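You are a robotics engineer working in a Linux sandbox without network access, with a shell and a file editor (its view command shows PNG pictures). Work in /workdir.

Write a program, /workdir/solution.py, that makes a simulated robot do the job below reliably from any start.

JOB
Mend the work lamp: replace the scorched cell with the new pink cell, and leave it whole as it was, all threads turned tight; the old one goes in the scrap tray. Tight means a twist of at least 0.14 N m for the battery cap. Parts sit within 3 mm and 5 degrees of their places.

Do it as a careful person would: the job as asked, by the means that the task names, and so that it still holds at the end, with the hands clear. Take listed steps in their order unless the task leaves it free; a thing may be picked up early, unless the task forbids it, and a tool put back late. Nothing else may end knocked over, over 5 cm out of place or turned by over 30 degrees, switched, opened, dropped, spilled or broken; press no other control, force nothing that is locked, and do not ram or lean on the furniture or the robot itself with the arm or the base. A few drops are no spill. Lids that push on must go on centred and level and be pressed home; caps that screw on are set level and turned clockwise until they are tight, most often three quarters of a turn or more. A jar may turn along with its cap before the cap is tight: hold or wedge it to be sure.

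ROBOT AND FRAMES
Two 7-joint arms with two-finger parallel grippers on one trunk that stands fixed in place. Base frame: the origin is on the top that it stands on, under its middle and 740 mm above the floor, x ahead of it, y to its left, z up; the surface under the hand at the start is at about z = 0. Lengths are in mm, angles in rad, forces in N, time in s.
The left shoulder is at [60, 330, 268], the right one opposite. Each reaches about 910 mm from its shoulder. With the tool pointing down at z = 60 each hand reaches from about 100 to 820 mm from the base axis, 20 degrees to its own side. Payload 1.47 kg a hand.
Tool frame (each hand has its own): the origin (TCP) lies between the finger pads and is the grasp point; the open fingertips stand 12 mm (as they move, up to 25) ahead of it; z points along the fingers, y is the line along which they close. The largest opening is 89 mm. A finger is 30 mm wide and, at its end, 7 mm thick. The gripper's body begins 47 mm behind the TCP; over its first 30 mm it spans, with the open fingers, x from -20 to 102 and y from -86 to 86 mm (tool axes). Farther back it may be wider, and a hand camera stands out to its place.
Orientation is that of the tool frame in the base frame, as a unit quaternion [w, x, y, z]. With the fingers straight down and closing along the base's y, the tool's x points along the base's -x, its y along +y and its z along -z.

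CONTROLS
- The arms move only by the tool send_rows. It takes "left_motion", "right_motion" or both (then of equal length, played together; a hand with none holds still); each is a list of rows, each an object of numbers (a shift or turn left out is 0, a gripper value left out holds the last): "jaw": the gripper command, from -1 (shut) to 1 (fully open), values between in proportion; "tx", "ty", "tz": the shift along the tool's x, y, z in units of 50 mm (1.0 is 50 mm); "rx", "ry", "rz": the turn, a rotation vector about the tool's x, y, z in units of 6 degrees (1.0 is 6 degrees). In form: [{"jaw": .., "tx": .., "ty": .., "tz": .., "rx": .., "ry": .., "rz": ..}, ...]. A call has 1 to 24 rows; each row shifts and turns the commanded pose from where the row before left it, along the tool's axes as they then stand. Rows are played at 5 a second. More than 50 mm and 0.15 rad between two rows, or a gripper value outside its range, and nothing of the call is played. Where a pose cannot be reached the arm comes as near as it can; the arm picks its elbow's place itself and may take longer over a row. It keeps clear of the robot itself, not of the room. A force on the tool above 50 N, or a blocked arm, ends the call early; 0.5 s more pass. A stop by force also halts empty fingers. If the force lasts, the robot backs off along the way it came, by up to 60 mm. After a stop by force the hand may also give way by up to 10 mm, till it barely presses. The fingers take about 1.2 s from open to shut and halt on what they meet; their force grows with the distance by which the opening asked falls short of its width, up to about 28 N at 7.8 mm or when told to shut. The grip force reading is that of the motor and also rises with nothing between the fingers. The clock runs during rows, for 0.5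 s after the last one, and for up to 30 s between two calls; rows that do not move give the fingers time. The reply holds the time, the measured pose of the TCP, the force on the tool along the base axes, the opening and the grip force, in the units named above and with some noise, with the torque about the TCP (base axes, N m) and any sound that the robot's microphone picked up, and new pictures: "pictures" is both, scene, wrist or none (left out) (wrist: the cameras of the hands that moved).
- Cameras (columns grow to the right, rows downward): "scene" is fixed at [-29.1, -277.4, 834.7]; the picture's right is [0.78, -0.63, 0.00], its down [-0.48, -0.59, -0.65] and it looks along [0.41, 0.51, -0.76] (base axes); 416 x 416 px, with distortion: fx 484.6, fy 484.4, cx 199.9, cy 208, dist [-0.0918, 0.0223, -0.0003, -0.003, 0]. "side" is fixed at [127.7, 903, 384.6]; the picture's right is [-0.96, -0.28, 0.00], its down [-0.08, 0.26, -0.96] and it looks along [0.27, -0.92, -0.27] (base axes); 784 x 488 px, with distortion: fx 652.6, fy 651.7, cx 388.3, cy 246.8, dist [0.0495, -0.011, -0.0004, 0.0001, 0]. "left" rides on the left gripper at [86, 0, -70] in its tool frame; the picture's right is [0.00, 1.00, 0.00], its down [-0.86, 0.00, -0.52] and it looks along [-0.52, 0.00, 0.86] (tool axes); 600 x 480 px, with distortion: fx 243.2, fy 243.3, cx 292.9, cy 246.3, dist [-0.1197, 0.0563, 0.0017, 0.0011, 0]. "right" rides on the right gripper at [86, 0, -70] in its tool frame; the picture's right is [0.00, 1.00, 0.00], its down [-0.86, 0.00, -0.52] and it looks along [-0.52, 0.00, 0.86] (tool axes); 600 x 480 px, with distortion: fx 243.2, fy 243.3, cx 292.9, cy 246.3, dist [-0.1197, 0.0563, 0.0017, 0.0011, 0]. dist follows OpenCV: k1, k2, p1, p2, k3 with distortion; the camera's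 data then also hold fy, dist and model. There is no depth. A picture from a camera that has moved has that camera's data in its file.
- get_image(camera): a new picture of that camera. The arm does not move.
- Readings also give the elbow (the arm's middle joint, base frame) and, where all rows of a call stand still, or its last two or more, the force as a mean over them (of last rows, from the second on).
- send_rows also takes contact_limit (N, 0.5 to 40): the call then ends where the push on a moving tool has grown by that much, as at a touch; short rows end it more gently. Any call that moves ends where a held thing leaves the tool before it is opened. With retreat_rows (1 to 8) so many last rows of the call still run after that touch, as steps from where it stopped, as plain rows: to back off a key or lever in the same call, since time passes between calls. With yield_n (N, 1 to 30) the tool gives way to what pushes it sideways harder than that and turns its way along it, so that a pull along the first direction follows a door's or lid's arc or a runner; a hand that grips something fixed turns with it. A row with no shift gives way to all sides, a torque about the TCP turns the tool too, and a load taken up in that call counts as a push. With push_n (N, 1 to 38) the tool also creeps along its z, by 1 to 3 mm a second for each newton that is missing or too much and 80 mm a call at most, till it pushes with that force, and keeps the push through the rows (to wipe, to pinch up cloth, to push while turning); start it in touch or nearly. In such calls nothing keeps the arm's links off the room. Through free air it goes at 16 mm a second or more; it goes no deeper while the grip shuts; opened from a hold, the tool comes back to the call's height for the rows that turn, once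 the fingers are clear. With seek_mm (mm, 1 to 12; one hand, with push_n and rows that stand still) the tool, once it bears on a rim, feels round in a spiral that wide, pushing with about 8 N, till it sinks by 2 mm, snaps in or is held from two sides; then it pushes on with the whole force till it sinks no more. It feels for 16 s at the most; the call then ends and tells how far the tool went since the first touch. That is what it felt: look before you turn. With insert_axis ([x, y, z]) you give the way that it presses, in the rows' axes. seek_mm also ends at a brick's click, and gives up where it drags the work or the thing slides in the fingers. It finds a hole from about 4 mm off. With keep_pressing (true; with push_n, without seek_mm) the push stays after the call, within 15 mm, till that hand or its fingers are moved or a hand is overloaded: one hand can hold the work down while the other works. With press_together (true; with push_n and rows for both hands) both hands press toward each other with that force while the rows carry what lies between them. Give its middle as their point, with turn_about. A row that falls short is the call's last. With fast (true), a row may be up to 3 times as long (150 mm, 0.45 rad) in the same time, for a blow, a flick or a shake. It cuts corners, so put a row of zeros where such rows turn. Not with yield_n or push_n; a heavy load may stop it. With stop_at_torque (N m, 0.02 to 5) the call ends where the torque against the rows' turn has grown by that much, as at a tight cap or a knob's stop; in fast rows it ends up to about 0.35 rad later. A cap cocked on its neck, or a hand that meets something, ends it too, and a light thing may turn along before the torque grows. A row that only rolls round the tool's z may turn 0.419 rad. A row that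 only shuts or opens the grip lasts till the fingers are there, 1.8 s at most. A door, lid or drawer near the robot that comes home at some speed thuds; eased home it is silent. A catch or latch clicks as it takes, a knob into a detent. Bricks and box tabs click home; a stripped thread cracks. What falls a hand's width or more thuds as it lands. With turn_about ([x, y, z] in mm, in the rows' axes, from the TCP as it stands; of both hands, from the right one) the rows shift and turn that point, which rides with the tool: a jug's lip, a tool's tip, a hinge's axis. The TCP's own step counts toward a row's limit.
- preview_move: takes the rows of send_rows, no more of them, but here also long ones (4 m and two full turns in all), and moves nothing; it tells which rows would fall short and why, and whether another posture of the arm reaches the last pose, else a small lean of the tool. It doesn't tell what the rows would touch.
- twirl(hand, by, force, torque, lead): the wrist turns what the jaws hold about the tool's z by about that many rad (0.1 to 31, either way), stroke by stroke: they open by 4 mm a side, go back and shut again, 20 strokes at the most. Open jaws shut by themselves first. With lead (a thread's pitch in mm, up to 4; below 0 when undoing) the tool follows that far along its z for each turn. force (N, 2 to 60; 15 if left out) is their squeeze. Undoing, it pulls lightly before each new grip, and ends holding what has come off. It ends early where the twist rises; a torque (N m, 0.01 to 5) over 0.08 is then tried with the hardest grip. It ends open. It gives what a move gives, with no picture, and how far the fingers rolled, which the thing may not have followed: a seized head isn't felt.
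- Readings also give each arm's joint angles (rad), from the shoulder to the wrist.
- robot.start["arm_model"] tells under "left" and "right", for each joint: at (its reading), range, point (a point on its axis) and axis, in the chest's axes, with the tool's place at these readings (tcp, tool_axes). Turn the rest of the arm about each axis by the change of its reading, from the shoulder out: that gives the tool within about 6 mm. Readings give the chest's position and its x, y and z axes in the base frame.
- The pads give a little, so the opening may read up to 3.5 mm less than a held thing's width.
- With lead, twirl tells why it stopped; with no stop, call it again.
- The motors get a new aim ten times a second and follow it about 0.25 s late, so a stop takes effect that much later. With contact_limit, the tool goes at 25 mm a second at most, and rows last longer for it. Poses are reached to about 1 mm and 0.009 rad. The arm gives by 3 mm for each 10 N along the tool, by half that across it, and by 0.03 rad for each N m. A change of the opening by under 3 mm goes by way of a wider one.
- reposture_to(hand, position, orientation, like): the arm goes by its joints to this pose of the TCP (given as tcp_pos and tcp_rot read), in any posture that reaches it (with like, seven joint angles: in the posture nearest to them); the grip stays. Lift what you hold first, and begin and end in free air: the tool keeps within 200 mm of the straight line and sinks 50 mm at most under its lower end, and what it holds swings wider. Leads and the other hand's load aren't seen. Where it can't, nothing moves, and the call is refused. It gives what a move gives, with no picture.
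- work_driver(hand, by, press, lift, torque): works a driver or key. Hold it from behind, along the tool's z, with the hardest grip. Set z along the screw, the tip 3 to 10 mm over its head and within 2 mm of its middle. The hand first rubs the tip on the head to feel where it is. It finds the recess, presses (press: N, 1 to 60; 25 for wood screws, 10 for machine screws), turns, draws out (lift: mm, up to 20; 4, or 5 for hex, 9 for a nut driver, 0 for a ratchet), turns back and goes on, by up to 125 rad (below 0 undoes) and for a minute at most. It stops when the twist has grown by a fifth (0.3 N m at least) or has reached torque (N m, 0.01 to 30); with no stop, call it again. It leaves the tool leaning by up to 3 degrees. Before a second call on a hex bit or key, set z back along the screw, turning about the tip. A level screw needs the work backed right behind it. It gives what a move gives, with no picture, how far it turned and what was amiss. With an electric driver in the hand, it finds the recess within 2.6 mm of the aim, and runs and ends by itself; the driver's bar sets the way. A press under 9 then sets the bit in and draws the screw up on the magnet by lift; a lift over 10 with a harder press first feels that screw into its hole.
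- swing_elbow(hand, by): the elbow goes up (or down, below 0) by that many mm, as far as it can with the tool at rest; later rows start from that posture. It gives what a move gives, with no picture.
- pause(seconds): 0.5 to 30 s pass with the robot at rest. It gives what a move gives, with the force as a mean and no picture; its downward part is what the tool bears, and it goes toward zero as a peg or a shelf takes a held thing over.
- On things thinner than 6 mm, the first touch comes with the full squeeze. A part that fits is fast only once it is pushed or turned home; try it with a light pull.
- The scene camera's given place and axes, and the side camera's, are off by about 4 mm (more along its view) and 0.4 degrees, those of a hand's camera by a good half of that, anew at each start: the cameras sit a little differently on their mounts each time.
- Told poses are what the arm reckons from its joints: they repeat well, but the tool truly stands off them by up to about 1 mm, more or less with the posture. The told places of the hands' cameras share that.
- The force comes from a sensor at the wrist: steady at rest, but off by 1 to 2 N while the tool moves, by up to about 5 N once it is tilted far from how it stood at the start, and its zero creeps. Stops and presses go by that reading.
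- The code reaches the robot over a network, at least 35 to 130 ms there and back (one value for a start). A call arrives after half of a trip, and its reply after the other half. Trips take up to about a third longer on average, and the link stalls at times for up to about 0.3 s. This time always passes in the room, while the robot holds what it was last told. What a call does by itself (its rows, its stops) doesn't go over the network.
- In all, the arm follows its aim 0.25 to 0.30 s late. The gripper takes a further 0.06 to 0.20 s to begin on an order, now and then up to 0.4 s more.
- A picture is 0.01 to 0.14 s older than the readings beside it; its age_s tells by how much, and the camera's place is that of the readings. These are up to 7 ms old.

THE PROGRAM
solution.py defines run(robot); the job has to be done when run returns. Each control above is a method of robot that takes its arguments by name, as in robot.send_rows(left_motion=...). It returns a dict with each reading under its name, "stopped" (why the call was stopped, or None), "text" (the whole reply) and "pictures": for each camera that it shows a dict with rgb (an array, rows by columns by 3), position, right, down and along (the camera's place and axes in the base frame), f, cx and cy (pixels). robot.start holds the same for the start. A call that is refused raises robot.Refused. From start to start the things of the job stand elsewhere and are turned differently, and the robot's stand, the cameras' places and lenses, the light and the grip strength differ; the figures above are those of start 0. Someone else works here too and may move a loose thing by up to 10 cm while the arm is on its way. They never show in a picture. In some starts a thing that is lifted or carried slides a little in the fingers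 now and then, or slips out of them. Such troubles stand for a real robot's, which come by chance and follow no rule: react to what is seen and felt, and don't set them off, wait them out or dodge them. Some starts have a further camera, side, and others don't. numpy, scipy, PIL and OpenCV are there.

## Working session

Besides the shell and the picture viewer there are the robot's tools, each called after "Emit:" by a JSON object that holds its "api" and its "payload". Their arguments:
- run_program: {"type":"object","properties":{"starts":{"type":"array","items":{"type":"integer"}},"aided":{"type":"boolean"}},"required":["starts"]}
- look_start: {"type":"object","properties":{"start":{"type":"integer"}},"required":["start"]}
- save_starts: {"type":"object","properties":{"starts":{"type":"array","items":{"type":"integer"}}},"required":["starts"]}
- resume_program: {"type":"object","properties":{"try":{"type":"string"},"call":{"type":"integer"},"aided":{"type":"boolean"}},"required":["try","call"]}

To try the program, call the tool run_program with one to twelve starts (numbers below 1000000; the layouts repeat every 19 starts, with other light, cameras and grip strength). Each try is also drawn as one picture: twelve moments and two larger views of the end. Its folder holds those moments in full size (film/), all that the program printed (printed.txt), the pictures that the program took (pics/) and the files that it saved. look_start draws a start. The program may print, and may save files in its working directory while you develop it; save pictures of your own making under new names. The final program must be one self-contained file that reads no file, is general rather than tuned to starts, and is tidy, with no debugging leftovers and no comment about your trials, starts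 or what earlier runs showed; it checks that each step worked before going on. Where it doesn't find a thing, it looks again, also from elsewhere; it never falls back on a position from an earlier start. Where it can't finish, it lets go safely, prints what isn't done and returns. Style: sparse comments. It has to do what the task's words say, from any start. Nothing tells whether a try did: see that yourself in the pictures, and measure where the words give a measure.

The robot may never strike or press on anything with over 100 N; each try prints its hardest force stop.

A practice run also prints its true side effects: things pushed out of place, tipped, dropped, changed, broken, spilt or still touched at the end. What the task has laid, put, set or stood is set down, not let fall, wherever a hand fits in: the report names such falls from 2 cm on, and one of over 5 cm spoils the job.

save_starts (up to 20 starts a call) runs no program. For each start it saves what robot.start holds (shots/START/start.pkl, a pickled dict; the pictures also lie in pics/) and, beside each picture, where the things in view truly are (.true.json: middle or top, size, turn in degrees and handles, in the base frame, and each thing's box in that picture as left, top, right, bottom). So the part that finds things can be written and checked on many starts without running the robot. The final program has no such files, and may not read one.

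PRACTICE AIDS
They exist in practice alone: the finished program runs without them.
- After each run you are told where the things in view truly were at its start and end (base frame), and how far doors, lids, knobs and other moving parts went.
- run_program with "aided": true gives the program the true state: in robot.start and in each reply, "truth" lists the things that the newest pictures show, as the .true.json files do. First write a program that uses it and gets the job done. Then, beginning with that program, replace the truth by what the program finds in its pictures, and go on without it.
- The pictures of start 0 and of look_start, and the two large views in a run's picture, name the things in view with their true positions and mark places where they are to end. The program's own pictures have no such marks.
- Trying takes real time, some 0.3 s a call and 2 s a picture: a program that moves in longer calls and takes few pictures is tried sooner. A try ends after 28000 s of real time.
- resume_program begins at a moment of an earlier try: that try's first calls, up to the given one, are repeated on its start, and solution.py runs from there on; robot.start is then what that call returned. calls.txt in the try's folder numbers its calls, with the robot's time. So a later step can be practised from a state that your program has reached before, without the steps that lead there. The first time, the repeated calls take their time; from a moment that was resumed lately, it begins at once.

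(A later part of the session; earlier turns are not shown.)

```bash
cd /workdir; cat > summ.py <<'E'
import json,glob,pickle,sys
for s in sys.argv[1:]:
    d=pickle.load(open(f'shots/{s}/start.pkl','rb'))
    T={}
    for f in glob.glob(f'shots/{s}/pics/*.true.json'):
        for t in json.load(open(f))['things']:
            T.setdefault((t['name'],tuple(t.get('centre',t.get('top')))),t).setdefault('cams',[]).append(f.split('_')[-1][:2])
    print('==',s,list(d['pictures']),'L',d['left_tcp_pos'],d['left_tcp_rot'],'R',d['right_tcp_pos'],d['right_tcp_rot'],d['chest position'],d['pictures']['scene']['position'],d['pictures']['scene']['rgb'].shape,d['pictures']['left']['rgb'].shape,d['pictures']['left']['f'])
    for (n,c),t in sorted(T.items()):
        print('   ',n,c,t.get('size'),t.get('yaw'),t.get('tilt'),t.get('foot_top_z'),t['cams'])
E
python3 summ.py $(seq 0 18); python3 -c "
import numpy,scipy,cv2,PIL;print(numpy.__version__,scipy.__version__,cv2.__version__,PIL.__version__)"
```

```text
== 0 ['scene', 'right', 'left', 'side'] L [355.8, 296.4, 376.5] [0.0, 0.0, 1.0, 0.0] R [383.3, -81.0, 374.1] [0.001, 0.0, 1.0, 0.0] [0.0, 0.0, 268.2] [ -29.1 -277.4  834.7] (416, 416, 3) (480, 600, 3) 243.2
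    battery cap (322.0, 70.0, 79.0) [35.0, 35.0, 29.0] -90.0 0 [64.0, 93.0] ['si', 'sc', 'ri', 'le']
    blue t-shirt (329.0, -350.0, 25.0) None None None None ['si', 'sc', 'ri', 'le']
    folded t-shirt (317.0, 535.0, 52.0) [215.0, 244.0, 21.0] -90.0 0 [41.0, 62.0] ['si', 'sc', 'ri', 'le']
    folded t-shirt (322.0, 530.0, 31.0) [215.0, 244.0, 21.0] -89.0 0 [19.0, 43.0] ['si', 'sc', 'ri', 'le']
    folded t-shirt (325.0, 534.0, 10.0) [215.0, 244.0, 21.0] -91.0 0 [-2.0, 22.0] ['si', 'sc', 'ri', 'le']
    pink cell (419.0, -103.0, 45.0) [21.0, 21.0, 70.0] 105.0 0 [10.0, 80.0] ['si', 'sc', 'ri', 'le']
    repair board (367.0, 92.0, 13.0) [500.0, 240.0, 26.0] -90.0 0 [0.0, 26.0] ['si', 'sc', 'ri', 'le']
    scrap tin (352.0, 267.0, 14.0) [94.0, 114.0] -90.0 None None ['si', 'sc', 'ri', 'le']
    scrap tray (352.0, 267.0, 25.0) [100.0, 120.0, 30.0] -90.0 0 [10.0, 40.0] ['si', 'sc', 'ri', 'le']
    work lamp (320.0, 92.0, 40.0) [90.0, 55.0, 60.0] -90.0 0 [10.0, 70.0] ['si', 'sc', 'ri', 'le']
    work lamp leaflet (646.0, 214.0, 133.0) [420.0, 193.0, 265.0] -90.0 0 [0.0, 265.0] ['si', 'sc', 'ri', 'le']
== 1 ['scene', 'right', 'left', 'side'] L [372.8, 122.0, 303.3] [0.001, 0.001, 1.0, 0.001] R [356.7, -161.6, 320.3] [0.0, 0.0, 1.0, 0.0] [0.1, -0.2, 268.1] [  5.3 617.1 608.2] (416, 416, 3) (480, 600, 3) 243.2
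    battery cap (322.0, -30.0, 79.0) [35.0, 35.0, 29.0] -90.0 0 [64.0, 93.0] ['si', 'sc', 'ri', 'le']
    blue t-shirt (329.0, -451.0, 25.0) None None None None ['si', 'sc', 'ri', 'le']
    folded t-shirt (318.0, 435.0, 52.0) [215.0, 244.0, 21.0] -90.0 0 [41.0, 62.0] ['si', 'sc', 'ri', 'le']
    folded t-shirt (322.0, 430.0, 31.0) [215.0, 244.0, 21.0] -89.0 0 [19.0, 43.0] ['si', 'sc', 'ri', 'le']
    folded t-shirt (325.0, 434.0, 10.0) [215.0, 244.0, 21.0] -91.0 0 [-2.0, 22.0] ['si', 'sc', 'ri', 'le']
    pink cell (371.0, -210.0, 45.0) [21.0, 21.0, 70.0] -125.0 0 [10.0, 80.0] ['si', 'sc', 'ri', 'le']
    repair board (367.0, -8.0, 13.0) [500.0, 240.0, 26.0] -90.0 0 [0.0, 26.0] ['si', 'sc', 'ri', 'le']
    scrap tin (352.0, 167.0, 14.0) [94.0, 114.0] -90.0 None None ['si', 'sc', 'ri', 'le']
    scrap tray (352.0, 167.0, 25.0) [100.0, 120.0, 30.0] -90.0 0 [10.0, 40.0] ['si', 'sc', 'ri', 'le']
    work lamp (320.0, -8.0, 40.0) [90.0, 55.0, 60.0] -90.0 0 [10.0, 70.0] ['si', 'sc', 'ri', 'le']
    work lamp leaflet (629.0, 48.0, 133.0) [420.0, 193.0, 265.0] -96.0 0 [0.0, 265.0] ['si', 'sc', 'ri', 'le']
== 2 ['scene', 'right', 'left', 'side'] L [357.3, 160.8, 370.8] [0.0, 0.0, 1.0, 0.0] R [437.6, -222.8, 285.4] [0.0, 0.0, 1.0, 0.001] [0.1, -0.0, 267.9] [ -89.5 -466.2  754.9] (416, 416, 3) (480, 600, 3) 243.2
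    battery cap (322.0, -30.0, 79.0) [35.0, 35.0, 29.0] -90.0 0 [64.0, 93.0] ['si', 'sc', 'ri', 'le']
    blue t-shirt (329.0, -450.0, 25.0) None None None None ['si', 'sc', 'ri', 'le']
    folded t-shirt (317.0, 435.0, 52.0) [215.0, 244.0, 21.0] -90.0 0 [41.0, 62.0] ['si', 'sc', 'ri', 'le']
    folded t-shirt (322.0, 430.0, 31.0) [215.0, 244.0, 21.0] -89.0 0 [19.0, 43.0] ['si', 'sc', 'ri', 'le']
    pink cell (253.0, -131.0, 45.0) [21.0, 21.0, 70.0] -169.0 0 [10.0, 80.0] ['si', 'sc', 'ri', 'le']
    repair board (367.0, -8.0, 13.0) [500.0, 240.0, 26.0] -90.0 0 [0.0, 26.0] ['si', 'sc', 'ri', 'le']
    scrap tin (352.0, 167.0, 14.0) [94.0, 114.0] -90.0 None None ['si', 'sc', 'ri', 'le']
    scrap tray (352.0, 167.0, 25.0) [100.0, 120.0, 30.0] -90.0 0 [10.0, 40.0] ['si', 'sc', 'ri', 'le']
    teal t-shirt (590.0, -531.0, 25.0) None None None None ['si', 'sc', 'ri', 'le']
    work lamp (321.0, -8.0, 40.0) [90.0, 55.0, 60.0] -90.0 0 [10.0, 70.0] ['si', 'sc', 'ri', 'le']
    work lamp leaflet (616.0, -41.0, 133.0) [420.0, 193.0, 265.0] -90.0 0 [0.0, 265.0] ['si', 'sc', 'ri', 'le']
== 3 ['scene', 'right', 'left', 'side'] L [348.3, 179.1, 357.4] [0.0, 0.0, 1.0, 0.0] R [367.0, -137.8, 357.8] [0.0, 0.0, 1.0, 0.0] [-0.1, 0.0, 267.9] [ 629.4 -494.4  740. ] (416, 416, 3) (480, 600, 3) 243.2
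    battery cap (322.0, 20.0, 79.0) [35.0, 35.0, 29.0] -90.0 0 [64.0, 93.0] ['si', 'sc', 'ri', 'le']
    blue t-shirt (329.0, -400.0, 25.0) None None None None ['si', 'sc', 'ri', 'le']
    folded t-shirt (317.0, 485.0, 52.0) [215.0, 244.0, 21.0] -90.0 0 [41.0, 62.0] ['si', 'sc', 'ri', 'le']
    folded t-shirt (322.0, 480.0, 31.0) [215.0, 244.0, 21.0] -89.0 0 [19.0, 43.0] ['si', 'sc', 'ri', 'le']
    pink cell (407.0, -199.0, 45.0) [21.0, 21.0, 70.0] 137.0 0 [10.0, 80.0] ['si', 'sc', 'ri', 'le']
    repair board (367.0, 42.0, 13.0) [500.0, 240.0, 26.0] -90.0 0 [0.0, 26.0] ['si', 'sc', 'ri', 'le']
    scrap tin (352.0, 217.0, 14.0) [94.0, 114.0] -90.0 None None ['si', 'sc', 'ri', 'le']
    scrap tray (352.0, 217.0, 25.0) [100.0, 120.0, 30.0] -90.0 0 [10.0, 40.0] ['si', 'sc', 'ri', 'le']
    work lamp (320.0, 42.0, 40.0) [90.0, 55.0, 60.0] -90.0 0 [10.0, 70.0] ['si', 'sc', 'ri', 'le']
    work lamp leaflet (638.0, 146.0, 133.0) [420.0, 193.0, 265.0] -88.0 0 [0.0, 265.0] ['si', 'sc', 'ri', 'le']
== 4 ['scene', 'right', 'left', 'side'] L [343.9, 186.4, 364.1] [0.0, 0.0, 1.0, 0.001] R [369.8, -128.9, 327.9] [0.001, -0.001, 1.0, 0.0] [0.2, 0.1, 267.9] [153.1 624.9 766. ] (416, 416, 3) (480, 600, 3) 243.2
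    battery cap (322.0, 20.0, 79.0) [35.0, 35.0, 29.0] -90.0 0 [64.0, 93.0] ['si', 'sc', 'ri', 'le']
    blue t-shirt (329.0, -400.0, 25.0) None None None None ['si', 'sc', 'ri', 'le']
    folded t-shirt (317.0, 485.0, 52.0) [215.0, 244.0, 21.0] -90.0 0 [41.0, 62.0] ['si', 'sc', 'ri', 'le']
    folded t-shirt (322.0, 480.0, 31.0) [215.0, 244.0, 21.0] -89.0 0 [19.0, 43.0] ['si', 'sc', 'ri', 'le']
    pink cell (320.0, -169.0, 45.0) [21.0, 21.0, 70.0] -145.0 0 [10.0, 80.0] ['si', 'sc', 'ri', 'le']
    repair board (367.0, 42.0, 13.0) [500.0, 240.0, 26.0] -90.0 0 [0.0, 26.0] ['si', 'sc', 'ri', 'le']
    scrap tin (352.0, 217.0, 14.0) [94.0, 114.0] -90.0 None None ['si', 'sc', 'ri', 'le']
    scrap tray (352.0, 217.0, 25.0) [100.0, 120.0, 30.0] -90.0 0 [10.0, 40.0] ['si', 'sc', 'ri', 'le']
    work lamp (320.0, 42.0, 40.0) [90.0, 55.0, 60.0] -90.0 0 [10.0, 70.0] ['si', 'sc', 'ri', 'le']
    work lamp leaflet (607.0, 150.0, 133.0) [420.0, 193.0, 265.0] -91.0 0 [0.0, 265.0] ['si', 'sc', 'ri', 'le']
== 5 ['scene', 'right', 'left', 'side'] L [419.0, 196.1, 308.7] [0.0, 0.0, 1.0, 0.0] R [351.3, -173.4, 328.4] [0.0, 0.0, 1.0, 0.0] [0.0, 0.0, 268.0] [ 514.  -629.   652.1] (416, 416, 3) (480, 600, 3) 243.2
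    battery cap (322.0, -30.0, 79.0) [35.0, 35.0, 29.0] -90.0 0 [64.0, 93.0] ['si', 'sc', 'ri', 'le']
    blue t-shirt (329.0, -451.0, 25.0) None None None None ['si', 'sc', 'ri', 'le']
    folded t-shirt (318.0, 435.0, 52.0) [215.0, 244.0, 21.0] -90.0 0 [41.0, 62.0] ['si', 'sc', 'ri', 'le']
    folded t-shirt (322.0, 430.0, 31.0) [215.0, 244.0, 21.0] -89.0 0 [19.0, 43.0] ['si', 'sc', 'ri', 'le']
    folded t-shirt (325.0, 434.0, 10.0) [215.0, 244.0, 21.0] -91.0 0 [-2.0, 22.0] ['si', 'sc', 'ri', 'le']
    pink cell (263.0, -173.0, 45.0) [21.0, 21.0, 70.0] -49.0 0 [10.0, 80.0] ['si', 'sc', 'ri', 'le']
    repair board (367.0, -8.0, 13.0) [500.0, 240.0, 26.0] -90.0 0 [0.0, 26.0] ['si', 'sc', 'ri', 'le']
    scrap tin (352.0, 167.0, 14.0) [94.0, 114.0] -90.0 None None ['si', 'sc', 'ri', 'le']
    scrap tray (352.0, 167.0, 25.0) [100.0, 120.0, 30.0] -90.0 0 [10.0, 40.0] ['si', 'sc', 'ri', 'le']
    work lamp (320.0, -8.0, 40.0) [90.0, 55.0, 60.0] -90.0 0 [10.0, 70.0] ['si', 'sc', 'ri', 'le']
    work lamp leaflet (644.0, 65.0, 133.0) [420.0, 193.0, 265.0] -91.0 0 [0.0, 265.0] ['si', 'sc', 'ri', 'le']
== 6 ['scene', 'right', 'left', 'side'] L [393.7, 243.3, 306.4] [0.001, -0.001, 1.0, 0.0] R [316.4, -49.1, 375.2] [0.0, -0.001, 1.0, 0.0] [0.0, 0.0, 268.1] [-60.3 395.7 860.2] (416, 416, 3) (480, 600, 3) 243.2
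    battery cap (272.0, 20.0, 79.0) [35.0, 35.0, 29.0] -90.0 0 [64.0, 93.0] ['si', 'sc', 'ri', 'le']
    folded t-shirt (267.0, 485.0, 52.0) [215.0, 244.0, 21.0] -90.0 0 [41.0, 62.0] ['si', 'sc', 'ri', 'le']
    folded t-shirt (272.0, 480.0, 31.0) [215.0, 244.0, 21.0] -89.0 0 [19.0, 43.0] ['si', 'sc', 'ri', 'le']
    folded t-shirt (275.0, 484.0, 10.0) [215.0, 244.0, 21.0] -91.0 0 [-2.0, 22.0] ['si', 'sc', 'ri', 'le']
    pink cell (283.0, -89.0, 45.0) [21.0, 21.0, 70.0] -144.0 0 [10.0, 80.0] ['si', 'sc', 'ri', 'le']
    repair board (317.0, 42.0, 13.0) [500.0, 240.0, 26.0] -90.0 0 [0.0, 26.0] ['si', 'sc', 'ri', 'le']
    scrap tin (302.0, 217.0, 14.0) [94.0, 114.0] -90.0 None None ['si', 'sc', 'ri', 'le']
    scrap tray (302.0, 217.0, 25.0) [100.0, 120.0, 30.0] -90.0 0 [10.0, 40.0] ['si', 'sc', 'ri', 'le']
    work lamp (270.0, 42.0, 40.0) [90.0, 55.0, 60.0] -90.0 0 [10.0, 70.0] ['si', 'sc', 'ri', 'le']
    work lamp leaflet (574.0, -57.0, 133.0) [420.0, 193.0, 265.0] -84.0 0 [0.0, 265.0] ['si', 'sc', 'ri', 'le']
== 7 ['scene', 'right', 'left', 'side'] L [420.9, 192.8, 316.9] [0.0, -0.001, 1.0, 0.0] R [342.4, -189.7, 351.4] [0.0, 0.0, 1.0, 0.0] [-0.3, -0.1, 268.0] [-182.3  760.  1423.4] (416, 416, 3) (480, 600, 3) 243.2
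    battery cap (322.0, -30.0, 79.0) [35.0, 35.0, 29.0] -90.0 0 [64.0, 93.0] ['si', 'sc', 'ri', 'le']
    blue t-shirt (329.0, -451.0, 25.0) None None None None ['si', 'sc', 'ri', 'le']
    folded t-shirt (318.0, 435.0, 52.0) [215.0, 244.0, 21.0] -90.0 0 [41.0, 62.0] ['si', 'sc', 'ri', 'le']
    folded t-shirt (322.0, 430.0, 31.0) [215.0, 244.0, 21.0] -89.0 0 [19.0, 43.0] ['si', 'sc', 'ri', 'le']
    folded t-shirt (325.0, 434.0, 10.0) [215.0, 244.0, 21.0] -91.0 0 [-2.0, 22.0] ['si', 'sc', 'ri', 'le']
    pink cell (383.0, -156.0, 45.0) [21.0, 21.0, 70.0] 137.0 0 [10.0, 80.0] ['si', 'sc', 'ri', 'le']
    repair board (367.0, -8.0, 13.0) [500.0, 240.0, 26.0] -90.0 0 [0.0, 26.0] ['si', 'sc', 'ri', 'le']
    scrap tin (352.0, 167.0, 14.0) [94.0, 114.0] -90.0 None None ['si', 'sc', 'ri', 'le']
    scrap tray (352.0, 167.0, 25.0) [100.0, 120.0, 30.0] -90.0 0 [10.0, 40.0] ['si', 'sc', 'ri', 'le']
    work lamp (320.0, -8.0, 40.0) [90.0, 55.0, 60.0] -90.0 0 [10.0, 70.0] ['si', 'sc', 'ri', 'le']
    work lamp leaflet (621.0, -1.0, 133.0) [420.0, 193.0, 265.0] -94.0 0 [0.0, 265.0] ['si', 'sc', 'ri', 'le']
== 8 ['scene', 'right', 'left', 'side'] L [362.0, 148.5, 323.4] [0.0, 0.0, 1.0, 0.0] R [373.4, -119.5, 372.2] [0.0, 0.001, 1.0, 0.0] [0.0, 0.1, 268.1] [146.5 658.5 652.1] (416, 416, 3) (480, 600, 3) 243.2
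    battery cap (322.0, 20.0, 79.0) [35.0, 35.0, 29.0] -90.0 0 [64.0, 93.0] ['si', 'sc', 'ri', 'le']
    blue t-shirt (329.0, -400.0, 25.0) None None None None ['si', 'sc', 'ri', 'le']
    folded t-shirt (317.0, 485.0, 52.0) [215.0, 244.0, 21.0] -90.0 0 [41.0, 62.0] ['si', 'sc', 'ri', 'le']
    folded t-shirt (322.0, 480.0, 31.0) [215.0, 244.0, 21.0] -89.0 0 [19.0, 43.0] ['si', 'sc', 'ri', 'le']
    pink cell (365.0, -179.0, 45.0) [21.0, 21.0, 70.0] -21.0 0 [10.0, 80.0] ['si', 'sc', 'ri', 'le']
    repair board (367.0, 42.0, 13.0) [500.0, 240.0, 26.0] -90.0 0 [0.0, 26.0] ['si', 'sc', 'ri', 'le']
    scrap tin (352.0, 217.0, 14.0) [94.0, 114.0] -90.0 None None ['si', 'sc', 'ri', 'le']
    scrap tray (352.0, 217.0, 25.0) [100.0, 120.0, 30.0] -90.0 0 [10.0, 40.0] ['si', 'sc', 'ri', 'le']
    work lamp (320.0, 42.0, 40.0) [90.0, 55.0, 60.0] -90.0 0 [10.0, 70.0] ['si', 'sc', 'ri', 'le']
    work lamp leaflet (614.0, 89.0, 133.0) [420.0, 193.0, 265.0] -89.0 0 [0.0, 265.0] ['si', 'sc', 'ri', 'le']
== 9 ['scene', 'right', 'left', 'side'] L [349.0, 303.9, 331.1] [0.0, 0.001, 1.0, -0.001] R [385.2, -70.7, 317.8] [0.0, 0.0, 1.0, 0.0] [-0.0, 0.0, 267.8] [ 59.  808.1 521.8] (416, 416, 3) (480, 600, 3) 243.2
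    battery cap (272.0, 70.0, 79.0) [35.0, 35.0, 29.0] -90.0 0 [64.0, 93.0] ['si', 'sc', 'ri', 'le']
    blue t-shirt (279.0, -351.0, 25.0) None None None None ['si', 'sc', 'ri', 'le']
    folded t-shirt (268.0, 535.0, 52.0) [215.0, 244.0, 21.0] -90.0 0 [41.0, 62.0] ['si', 'sc', 'ri', 'le']
    folded t-shirt (272.0, 530.0, 31.0) [215.0, 244.0, 21.0] -89.0 0 [19.0, 43.0] ['si', 'sc', 'ri', 'le']
    folded t-shirt (275.0, 534.0, 10.0) [215.0, 244.0, 21.0] -91.0 0 [-2.0, 22.0] ['si', 'sc', 'ri', 'le']
    pink cell (231.0, -133.0, 45.0) [21.0, 21.0, 70.0] 123.0 0 [10.0, 80.0] ['si', 'sc', 'ri', 'le']
    repair board (317.0, 92.0, 13.0) [500.0, 240.0, 26.0] -90.0 0 [0.0, 26.0] ['si', 'sc', 'ri', 'le']
    scrap tin (302.0, 267.0, 14.0) [94.0, 114.0] -90.0 None None ['si', 'sc', 'ri', 'le']
    scrap tray (302.0, 267.0, 25.0) [100.0, 120.0, 30.0] -90.0 0 [10.0, 40.0] ['si', 'sc', 'ri', 'le']
    work lamp (270.0, 92.0, 40.0) [90.0, 55.0, 60.0] -90.0 0 [10.0, 70.0] ['si', 'sc', 'ri', 'le']
    work lamp leaflet (589.0, 11.0, 133.0) [420.0, 193.0, 265.0] -92.0 0 [0.0, 265.0] ['si', 'sc', 'ri', 'le']
== 10 ['scene', 'right', 'left', 'side'] L [386.1, 255.0, 340.9] [0.001, -0.001, 1.0, 0.0] R [383.5, -77.6, 378.1] [0.0, -0.001, 1.0, 0.0] [0.0, -0.2, 267.9] [ 520.9 -520.5  721.3] (416, 416, 3) (480, 600, 3) 243.2
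    battery cap (322.0, 20.0, 79.0) [35.0, 35.0, 29.0] -90.0 0 [64.0, 93.0] ['si', 'sc', 'ri', 'le']
    folded t-shirt (317.0, 485.0, 52.0) [215.0, 244.0, 21.0] -90.0 0 [41.0, 62.0] ['si', 'sc', 'ri', 'le']
    folded t-shirt (322.0, 480.0, 31.0) [215.0, 244.0, 21.0] -89.0 0 [19.0, 43.0] ['si', 'sc', 'ri', 'le']
    folded t-shirt (325.0, 484.0, 10.0) [215.0, 244.0, 21.0] -91.0 0 [-2.0, 22.0] ['si', 'sc', 'ri', 'le']
    pink cell (313.0, -135.0, 45.0) [21.0, 21.0, 70.0] 143.0 0 [10.0, 80.0] ['si', 'sc', 'ri', 'le']
    repair board (367.0, 42.0, 13.0) [500.0, 240.0, 26.0] -90.0 0 [0.0, 26.0] ['si', 'sc', 'ri', 'le']
    scrap tin (352.0, 217.0, 14.0) [94.0, 114.0] -90.0 None None ['si', 'sc', 'ri', 'le']
    scrap tray (352.0, 217.0, 25.0) [100.0, 120.0, 30.0] -90.0 0 [10.0, 40.0] ['si', 'sc', 'ri', 'le']
    work lamp (320.0, 42.0, 40.0) [90.0, 55.0, 60.0] -90.0 0 [10.0, 70.0] ['si', 'sc', 'ri', 'le']
    work lamp leaflet (627.0, -37.0, 133.0) [420.0, 193.0, 265.0] -93.0 0 [0.0, 265.0] ['si', 'sc', 'ri', 'le']
== 11 ['scene', 'right', 'left', 'side'] L [336.5, 199.7, 373.2] [0.0, -0.001, 1.0, 0.0] R [378.9, -101.2, 304.0] [-0.002, 0.002, 1.0, 0.0] [-0.1, 0.1, 267.9] [254.1 677.5 705.8] (416, 416, 3) (480, 600, 3) 243.2
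    battery cap (322.0, 20.0, 79.0) [35.0, 35.0, 29.0] -90.0 0 [64.0, 93.0] ['si', 'sc', 'ri', 'le']
    blue t-shirt (329.0, -400.0, 25.0) None None None None ['si', 'sc', 'ri', 'le']
    folded t-shirt (317.0, 485.0, 52.0) [215.0, 244.0, 21.0] -90.0 0 [41.0, 62.0] ['si', 'sc', 'ri', 'le']
    folded t-shirt (322.0, 480.0, 31.0) [215.0, 244.0, 21.0] -89.0 0 [19.0, 43.0] ['si', 'sc', 'ri', 'le']
    pink cell (378.0, -243.0, 10.0) [21.0, 21.0, 70.0] -1.0 90 [-4.0, 25.0] ['si', 'sc', 'ri', 'le']
    repair board (367.0, 42.0, 13.0) [500.0, 240.0, 26.0] -90.0 0 [0.0, 26.0] ['si', 'sc', 'ri', 'le']
    scrap tin (352.0, 217.0, 14.0) [94.0, 114.0] -90.0 None None ['si', 'sc', 'ri', 'le']
    scrap tray (352.0, 217.0, 25.0) [100.0, 120.0, 30.0] -90.0 0 [10.0, 40.0] ['si', 'sc', 'ri', 'le']
    work lamp (320.0, 42.0, 40.0) [90.0, 55.0, 60.0] -90.0 0 [10.0, 70.0] ['si', 'sc', 'ri', 'le']
    work lamp leaflet (644.0, 130.0, 133.0) [420.0, 193.0, 265.0] -91.0 0 [0.0, 265.0] ['si', 'sc', 'ri', 'le']
== 12 ['scene', 'right', 'left', 'side'] L [432.4, 311.8, 288.0] [0.0, 0.0, 1.0, 0.0] R [381.3, -89.6, 348.6] [0.0, 0.0, 1.0, 0.0] [-0.2, -0.1, 267.9] [211.4 735.7 678.3] (416, 416, 3) (480, 600, 3) 243.2
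    battery cap (322.0, 70.0, 79.0) [35.0, 35.0, 29.0] -90.0 0 [64.0, 93.0] ['si', 'sc', 'ri', 'le']
    blue t-shirt (329.0, -351.0, 25.0) None None None None ['si', 'sc', 'ri', 'le']
    folded t-shirt (318.0, 535.0, 52.0) [215.0, 244.0, 21.0] -90.0 0 [41.0, 62.0] ['si', 'sc', 'ri', 'le']
    folded t-shirt (322.0, 530.0, 31.0) [215.0, 244.0, 21.0] -89.0 0 [19.0, 43.0] ['si', 'sc', 'ri', 'le']
    folded t-shirt (325.0, 534.0, 10.0) [215.0, 244.0, 21.0] -91.0 0 [-2.0, 22.0] ['si', 'sc', 'ri', 'le']
    pink cell (312.0, -207.0, 10.0) [21.0, 21.0, 70.0] 177.0 90 [-2.0, 23.0] ['si', 'sc', 'ri', 'le']
    repair board (367.0, 92.0, 13.0) [500.0, 240.0, 26.0] -90.0 0 [0.0, 26.0] ['si', 'sc', 'ri', 'le']
    scrap tin (352.0, 267.0, 14.0) [94.0, 114.0] -90.0 None None ['si', 'sc', 'ri', 'le']
    scrap tray (352.0, 267.0, 25.0) [100.0, 120.0, 30.0] -90.0 0 [10.0, 40.0] ['si', 'sc', 'ri', 'le']
    work lamp (320.0, 92.0, 40.0) [90.0, 55.0, 60.0] -90.0 0 [10.0, 70.0] ['si', 'sc', 'ri', 'le']
    work lamp leaflet (647.0, 176.0, 133.0) [420.0, 193.0, 265.0] -89.0 0 [0.0, 265.0] ['si', 'sc', 'ri', 'le']
== 13 ['scene', 'right', 'left', 'side'] L [388.1, 53.4, 326.5] [0.001, 0.0, 1.0, -0.001] R [334.6, -203.8, 372.4] [0.0, 0.0, 1.0, 0.0] [-0.1, -0.1, 268.1] [-101.5   -6.1  783. ] (416, 416, 3) (480, 600, 3) 243.2
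    battery cap (322.0, -80.0, 79.0) [35.0, 35.0, 29.0] -90.0 0 [64.0, 93.0] ['si', 'sc', 'ri', 'le']
    folded t-shirt (318.0, 385.0, 52.0) [215.0, 244.0, 21.0] -90.0 0 [41.0, 62.0] ['si', 'sc', 'ri', 'le']
    folded t-shirt (322.0, 380.0, 31.0) [215.0, 244.0, 21.0] -89.0 0 [19.0, 43.0] ['si', 'sc', 'ri', 'le']
    pink cell (287.0, -188.0, 45.0) [21.0, 21.0, 70.0] -141.0 0 [10.0, 80.0] ['si', 'sc', 'ri', 'le']
    repair board (367.0, -58.0, 13.0) [500.0, 240.0, 26.0] -90.0 0 [0.0, 26.0] ['si', 'sc', 'ri', 'le']
    scrap tin (352.0, 117.0, 14.0) [94.0, 114.0] -90.0 None None ['si', 'sc', 'ri', 'le']
    scrap tray (352.0, 117.0, 25.0) [100.0, 120.0, 30.0] -90.0 0 [10.0, 40.0] ['si', 'sc', 'ri', 'le']
    work lamp (320.0, -58.0, 40.0) [90.0, 55.0, 60.0] -90.0 0 [10.0, 70.0] ['si', 'sc', 'ri', 'le']
    work lamp leaflet (618.0, -116.0, 133.0) [420.0, 193.0, 265.0] -89.0 0 [0.0, 265.0] ['si', 'sc', 'ri', 'le']
== 14 ['scene', 'right', 'left', 'side'] L [360.3, 155.0, 348.4] [0.001, 0.0, 1.0, 0.0] R [348.5, -178.6, 370.7] [-0.001, 0.0, 1.0, 0.001] [-0.0, -0.1, 268.1] [288.5 679.5 613.4] (416, 416, 3) (480, 600, 3) 243.2
    battery cap (322.0, -30.0, 79.0) [35.0, 35.0, 29.0] -90.0 0 [64.0, 93.0] ['si', 'sc', 'ri', 'le']
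    blue t-shirt (329.0, -451.0, 25.0) None None None None ['si', 'sc', 'ri', 'le']
    folded t-shirt (318.0, 435.0, 52.0) [215.0, 244.0, 21.0] -90.0 0 [41.0, 62.0] ['si', 'sc', 'ri', 'le']
    folded t-shirt (322.0, 430.0, 31.0) [215.0, 244.0, 21.0] -89.0 0 [19.0, 43.0] ['si', 'sc', 'ri', 'le']
    folded t-shirt (325.0, 434.0, 10.0) [215.0, 244.0, 21.0] -91.0 0 [-2.0, 22.0] ['si', 'sc', 'ri', 'le']
    pink cell (296.0, -155.0, 45.0) [21.0, 21.0, 70.0] 119.0 0 [10.0, 80.0] ['si', 'sc', 'ri', 'le']
    repair board (367.0, -8.0, 13.0) [500.0, 240.0, 26.0] -90.0 0 [0.0, 26.0] ['si', 'sc', 'ri', 'le']
    scrap tin (352.0, 167.0, 14.0) [94.0, 114.0] -90.0 None None ['si', 'sc', 'ri', 'le']
    scrap tray (352.0, 167.0, 25.0) [100.0, 120.0, 30.0] -90.0 0 [10.0, 40.0] ['si', 'sc', 'ri', 'le']
    work lamp (320.0, -8.0, 40.0) [90.0, 55.0, 60.0] -90.0 0 [10.0, 70.0] ['si', 'sc', 'ri', 'le']
    work lamp leaflet (615.0, 58.0, 133.0) [420.0, 193.0, 265.0] -87.0 0 [0.0, 265.0] ['si', 'sc', 'ri', 'le']
== 15 ['scene', 'right', 'left', 'side'] L [384.4, 257.8, 309.7] [0.001, -0.001, 1.0, 0.002] R [389.4, -36.6, 286.8] [0.0, -0.001, 1.0, 0.001] [0.1, 0.0, 267.9] [-94.9  15.3 789.1] (416, 416, 3) (480, 600, 3) 243.2
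    battery cap (322.0, 70.0, 79.0) [35.0, 35.0, 29.0] -90.0 0 [64.0, 93.0] ['si', 'sc', 'ri', 'le']
    blue t-shirt (329.0, -350.0, 25.0) None None None None ['si', 'sc', 'ri', 'le']
    folded t-shirt (317.0, 535.0, 52.0) [215.0, 244.0, 21.0] -90.0 0 [41.0, 62.0] ['si', 'sc', 'ri', 'le']
    folded t-shirt (322.0, 530.0, 31.0) [215.0, 244.0, 21.0] -89.0 0 [19.0, 43.0] ['si', 'sc', 'ri', 'le']
    folded t-shirt (325.0, 534.0, 10.0) [215.0, 244.0, 21.0] -91.0 0 [-2.0, 22.0] ['si', 'sc', 'ri', 'le']
    pink cell (301.0, -101.0, 45.0) [21.0, 21.0, 70.0] -99.0 0 [10.0, 80.0] ['si', 'sc', 'ri', 'le']
    repair board (367.0, 92.0, 13.0) [500.0, 240.0, 26.0] -90.0 0 [0.0, 26.0] ['si', 'sc', 'ri', 'le']
    scrap tin (352.0, 267.0, 14.0) [94.0, 114.0] -90.0 None None ['si', 'sc', 'ri', 'le']
    scrap tray (352.0, 267.0, 25.0) [100.0, 120.0, 30.0] -90.0 0 [10.0, 40.0] ['si', 'sc', 'ri', 'le']
    work lamp (320.0, 92.0, 40.0) [90.0, 55.0, 60.0] -90.0 0 [10.0, 70.0] ['si', 'sc', 'ri', 'le']
    work lamp leaflet (614.0, 1.0, 133.0) [420.0, 193.0, 265.0] -91.0 0 [0.0, 265.0] ['si', 'sc', 'ri', 'le']
== 16 ['scene', 'right', 'left', 'side'] L [343.5, 187.5, 375.7] [-0.001, -0.001, 1.0, 0.0] R [450.3, -106.3, 278.7] [0.0, -0.001, 1.0, 0.0] [-0.1, 0.0, 268.0] [381.8 597.1 761.7] (416, 416, 3) (480, 600, 3) 243.2
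    battery cap (272.0, 20.0, 79.0) [35.0, 35.0, 29.0] -90.0 0 [64.0, 93.0] ['si', 'sc', 'ri', 'le']
    blue t-shirt (279.0, -400.0, 25.0) None None None None ['si', 'sc', 'ri', 'le']
    folded t-shirt (267.0, 485.0, 52.0) [215.0, 244.0, 21.0] -90.0 0 [41.0, 62.0] ['si', 'sc', 'ri', 'le']
    pink cell (249.0, -139.0, 45.0) [21.0, 21.0, 70.0] -17.0 0 [10.0, 80.0] ['si', 'sc', 'ri', 'le']
    repair board (317.0, 42.0, 13.0) [500.0, 240.0, 26.0] -90.0 0 [0.0, 26.0] ['si', 'sc', 'ri', 'le']
    scrap tin (302.0, 217.0, 14.0) [94.0, 114.0] -90.0 None None ['si', 'sc', 'ri', 'le']
    scrap tray (302.0, 217.0, 25.0) [100.0, 120.0, 30.0] -90.0 0 [10.0, 40.0] ['si', 'sc', 'ri', 'le']
    work lamp (270.0, 42.0, 40.0) [90.0, 55.0, 60.0] -90.0 0 [10.0, 70.0] ['si', 'sc', 'ri', 'le']
    work lamp leaflet (551.0, -33.0, 133.0) [420.0, 193.0, 265.0] -90.0 0 [0.0, 265.0] ['si', 'sc', 'ri', 'le']
== 17 ['scene', 'right', 'left', 'side'] L [378.3, 266.1, 301.5] [0.001, 0.001, 1.0, 0.001] R [383.7, -78.8, 287.1] [0.001, 0.0, 1.0, 0.0] [0.0, 0.0, 268.0] [ -18.3 -242.6  837.3] (416, 416, 3) (480, 600, 3) 243.2
    battery cap (322.0, 70.0, 79.0) [35.0, 35.0, 29.0] -90.0 0 [64.0, 93.0] ['si', 'sc', 'ri', 'le']
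    blue t-shirt (329.0, -351.0, 25.0) None None None None ['si', 'sc', 'ri', 'le']
    folded t-shirt (318.0, 535.0, 52.0) [215.0, 244.0, 21.0] -90.0 0 [41.0, 62.0] ['si', 'sc', 'ri', 'le']
    folded t-shirt (322.0, 530.0, 31.0) [215.0, 244.0, 21.0] -89.0 0 [19.0, 43.0] ['si', 'sc', 'ri', 'le']
    folded t-shirt (325.0, 534.0, 10.0) [215.0, 244.0, 21.0] -91.0 0 [-2.0, 22.0] ['si', 'sc', 'ri', 'le']
    pink cell (393.0, -34.0, 45.0) [21.0, 21.0, 70.0] 162.0 0 [10.0, 80.0] ['si', 'sc', 'ri', 'le']
    repair board (367.0, 92.0, 13.0) [500.0, 240.0, 26.0] -90.0 0 [0.0, 26.0] ['si', 'sc', 'ri', 'le']
    scrap tin (352.0, 267.0, 14.0) [94.0, 114.0] -90.0 None None ['si', 'sc', 'ri', 'le']
    scrap tray (352.0, 267.0, 25.0) [100.0, 120.0, 30.0] -90.0 0 [10.0, 40.0] ['si', 'sc', 'ri', 'le']
    work lamp (320.0, 92.0, 40.0) [90.0, 55.0, 60.0] -90.0 0 [10.0, 70.0] ['si', 'sc', 'ri', 'le']
    work lamp leaflet (627.0, 35.0, 133.0) [420.0, 193.0, 265.0] -93.0 0 [0.0, 265.0] ['si', 'sc', 'ri', 'le']
== 18 ['scene', 'right', 'left', 'side'] L [384.3, 257.2, 318.0] [0.001, -0.001, 1.0, 0.001] R [378.0, -106.7, 349.3] [0.0, 0.001, 1.0, 0.0] [0.0, -0.1, 268.1] [-90.1 517.8 740. ] (416, 416, 3) (480, 600, 3) 243.2
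    battery cap (322.0, 20.0, 79.0) [35.0, 35.0, 29.0] -90.0 0 [64.0, 93.0] ['si', 'sc', 'ri', 'le']
    blue t-shirt (329.0, -400.0, 25.0) None None None None ['si', 'sc', 'ri', 'le']
    folded t-shirt (317.0, 485.0, 52.0) [215.0, 244.0, 21.0] -90.0 0 [41.0, 62.0] ['si', 'sc', 'ri', 'le']
    folded t-shirt (322.0, 480.0, 31.0) [215.0, 244.0, 21.0] -89.0 0 [19.0, 43.0] ['si', 'sc', 'ri', 'le']
    folded t-shirt (325.0, 484.0, 10.0) [215.0, 244.0, 21.0] -91.0 0 [-2.0, 22.0] ['si', 'sc', 'ri', 'le']
    pink cell (260.0, -151.0, 45.0) [21.0, 21.0, 70.0] -61.0 0 [10.0, 80.0] ['si', 'sc', 'ri', 'le']
    repair board (367.0, 42.0, 13.0) [500.0, 240.0, 26.0] -90.0 0 [0.0, 26.0] ['si', 'sc', 'ri', 'le']
    scrap tin (352.0, 217.0, 14.0) [94.0, 114.0] -90.0 None None ['si', 'sc', 'ri', 'le']
    scrap tray (352.0, 217.0, 25.0) [100.0, 120.0, 30.0] -90.0 0 [10.0, 40.0] ['si', 'sc', 'ri', 'le']
    work lamp (320.0, 42.0, 40.0) [90.0, 55.0, 60.0] -90.0 0 [10.0, 70.0] ['si', 'sc', 'ri', 'le']
    work lamp leaflet (638.0, 99.0, 133.0) [420.0, 193.0, 265.0] -87.0 0 [0.0, 265.0] ['si', 'sc', 'ri', 'le']
2.3.5 1.16.1 4.12.0 12.3.0
```

```bash
cd /workdir; mkdir -p v; python3 -c "
from PIL import Image,ImageDraw
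W=Image.new('RGB',(416*5,416*4))
for s in range(19):
    im=Image.open(f'shots/{s}/pics/000_scene.png').convert('RGB').resize((416,416)); ImageDraw.Draw(im).text((4,4),str(s),fill='red'); W.paste(im,(s%5*416,s//5*416))
W.save('v/scenes.jpg',quality=92)
"
```

```text
(no output)
```

View /workdir/v/scenes.jpg

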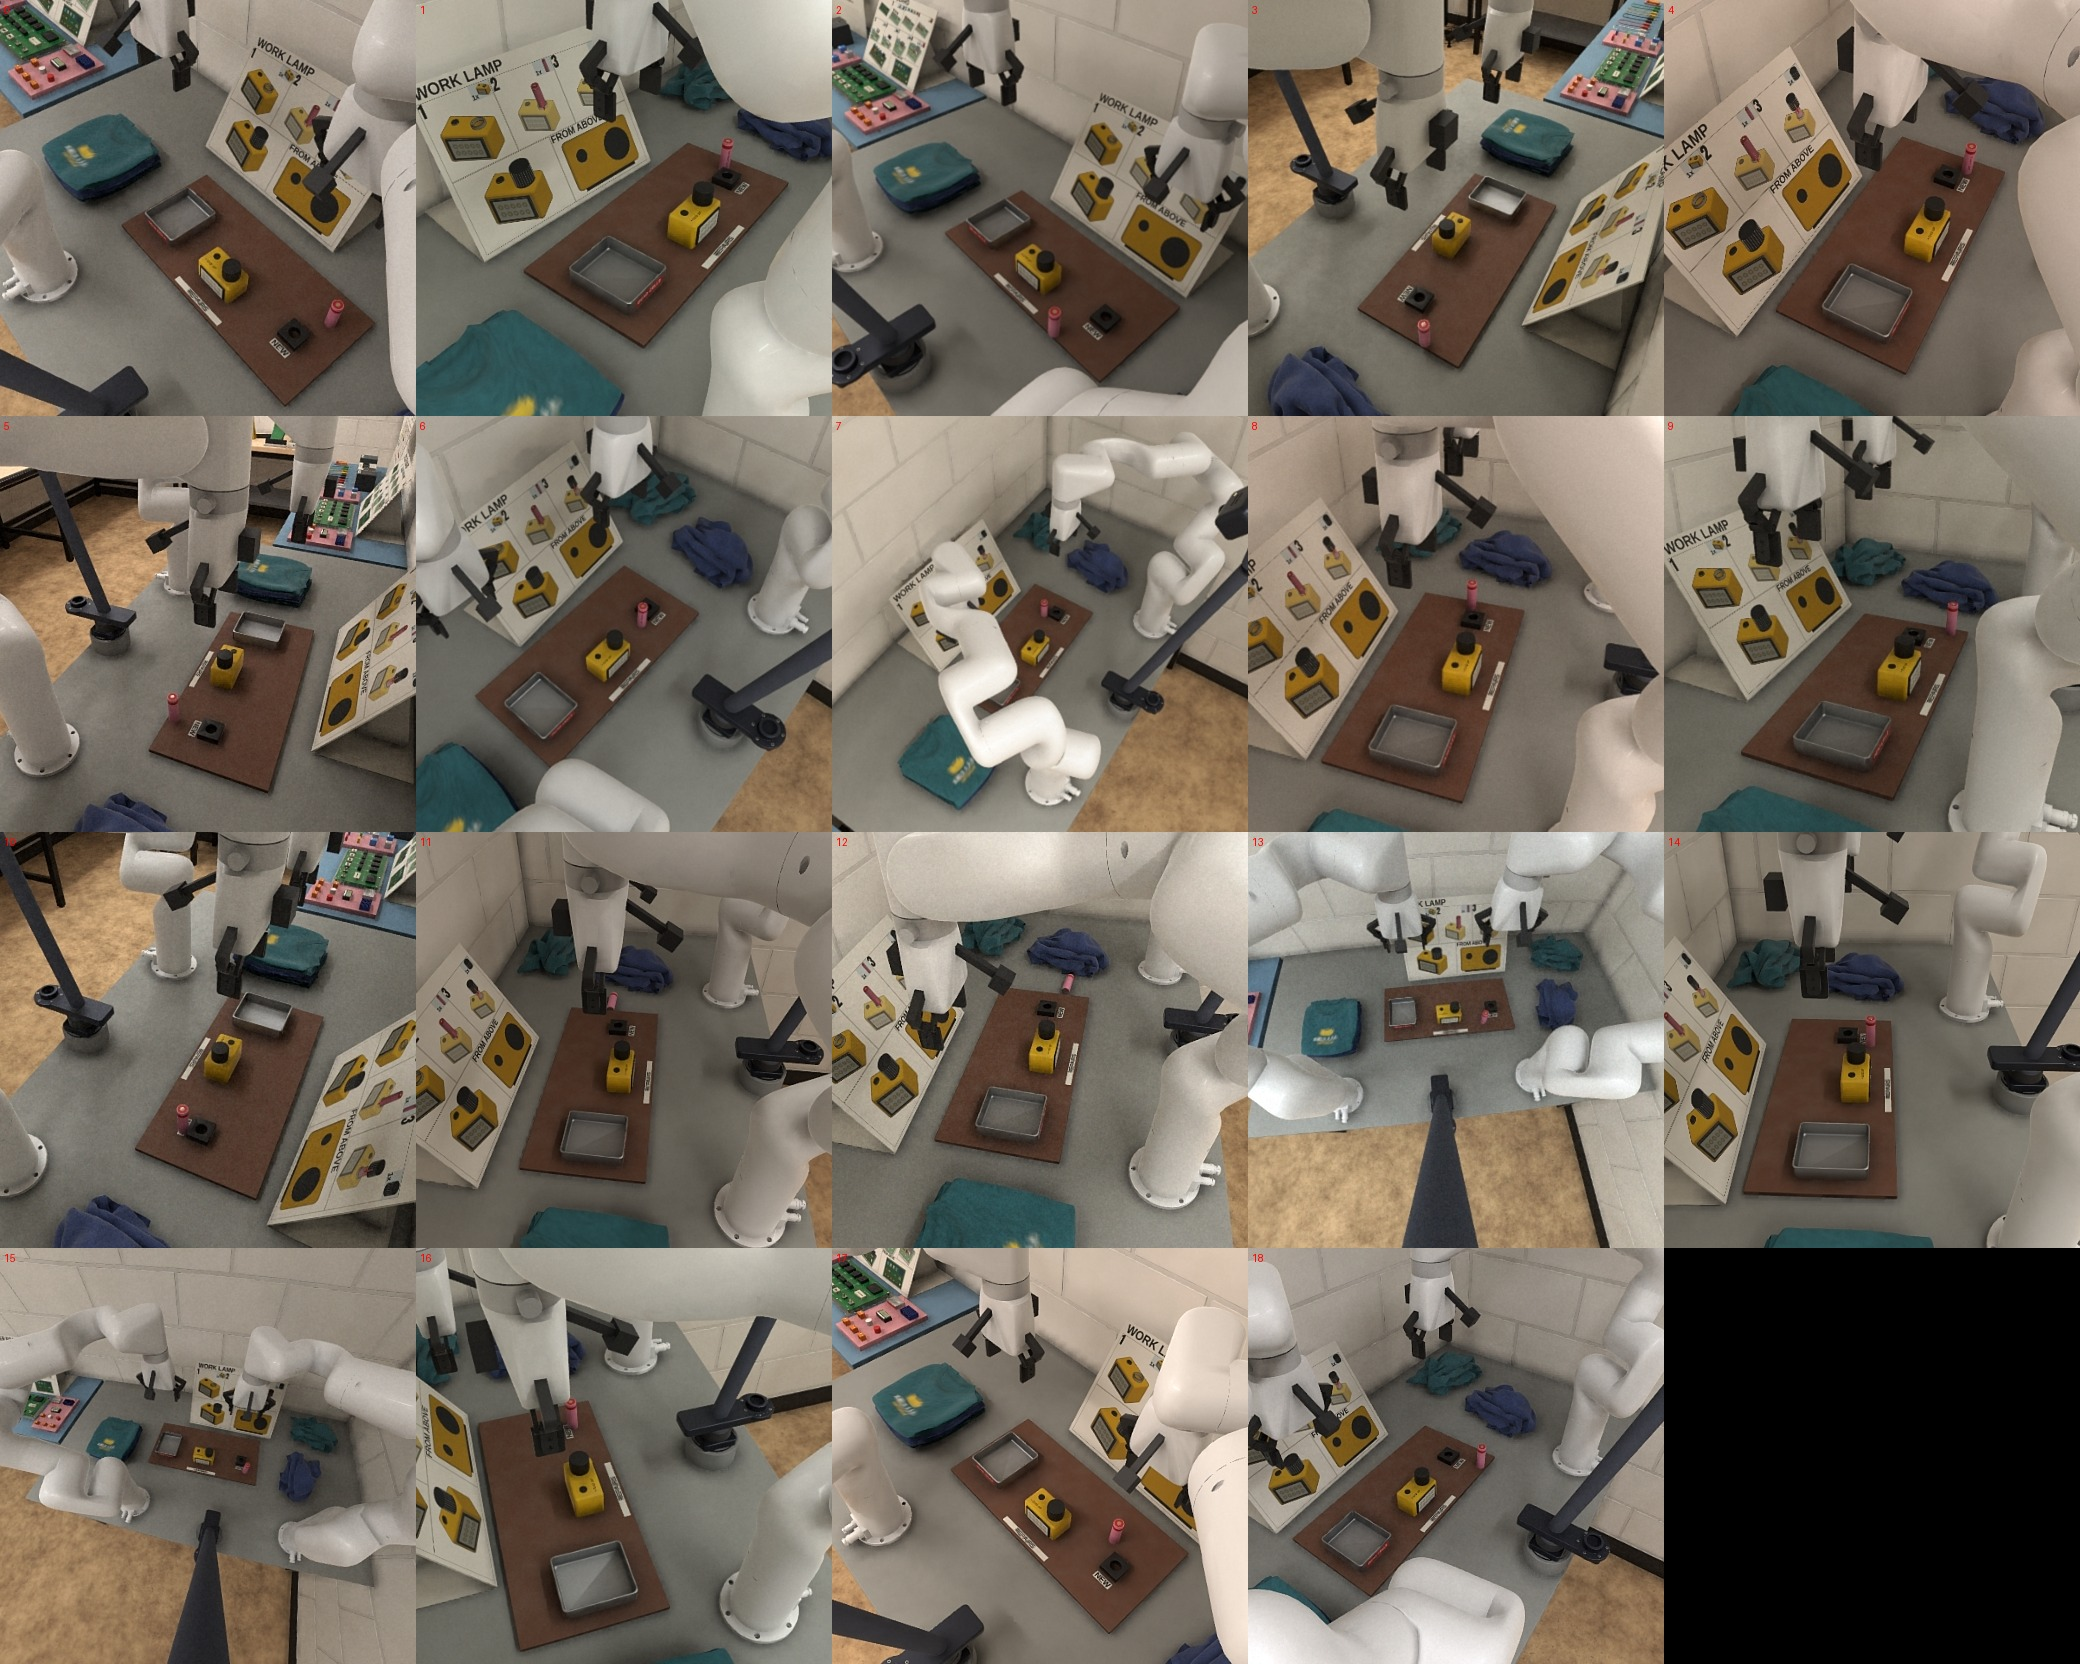

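```bash
cd /workdir; python3 -c "
from PIL import Image,ImageDraw
W=Image.new('RGB',(900*2,450*3))
for i,s in enumerate([11,12,10,9,6,13]):
    im=Image.open(f'shots/{s}/pics/000_right.png').convert('RGB').crop((60,20,540,260)).resize((900,450),Image.LANCZOS); ImageDraw.Draw(im).text((4,4),str(s),fill='red'); W.paste(im,(i%2*900,i//2*450))
W.save('v/a.jpg',quality=92)
Image.open('shots/0/pics/000_side.png').crop((0,130,520,488)).resize((1560,1074),Image.LANCZOS).convert('RGB').save('v/b.jpg',quality=92)
"
```

```text
(no output)
```

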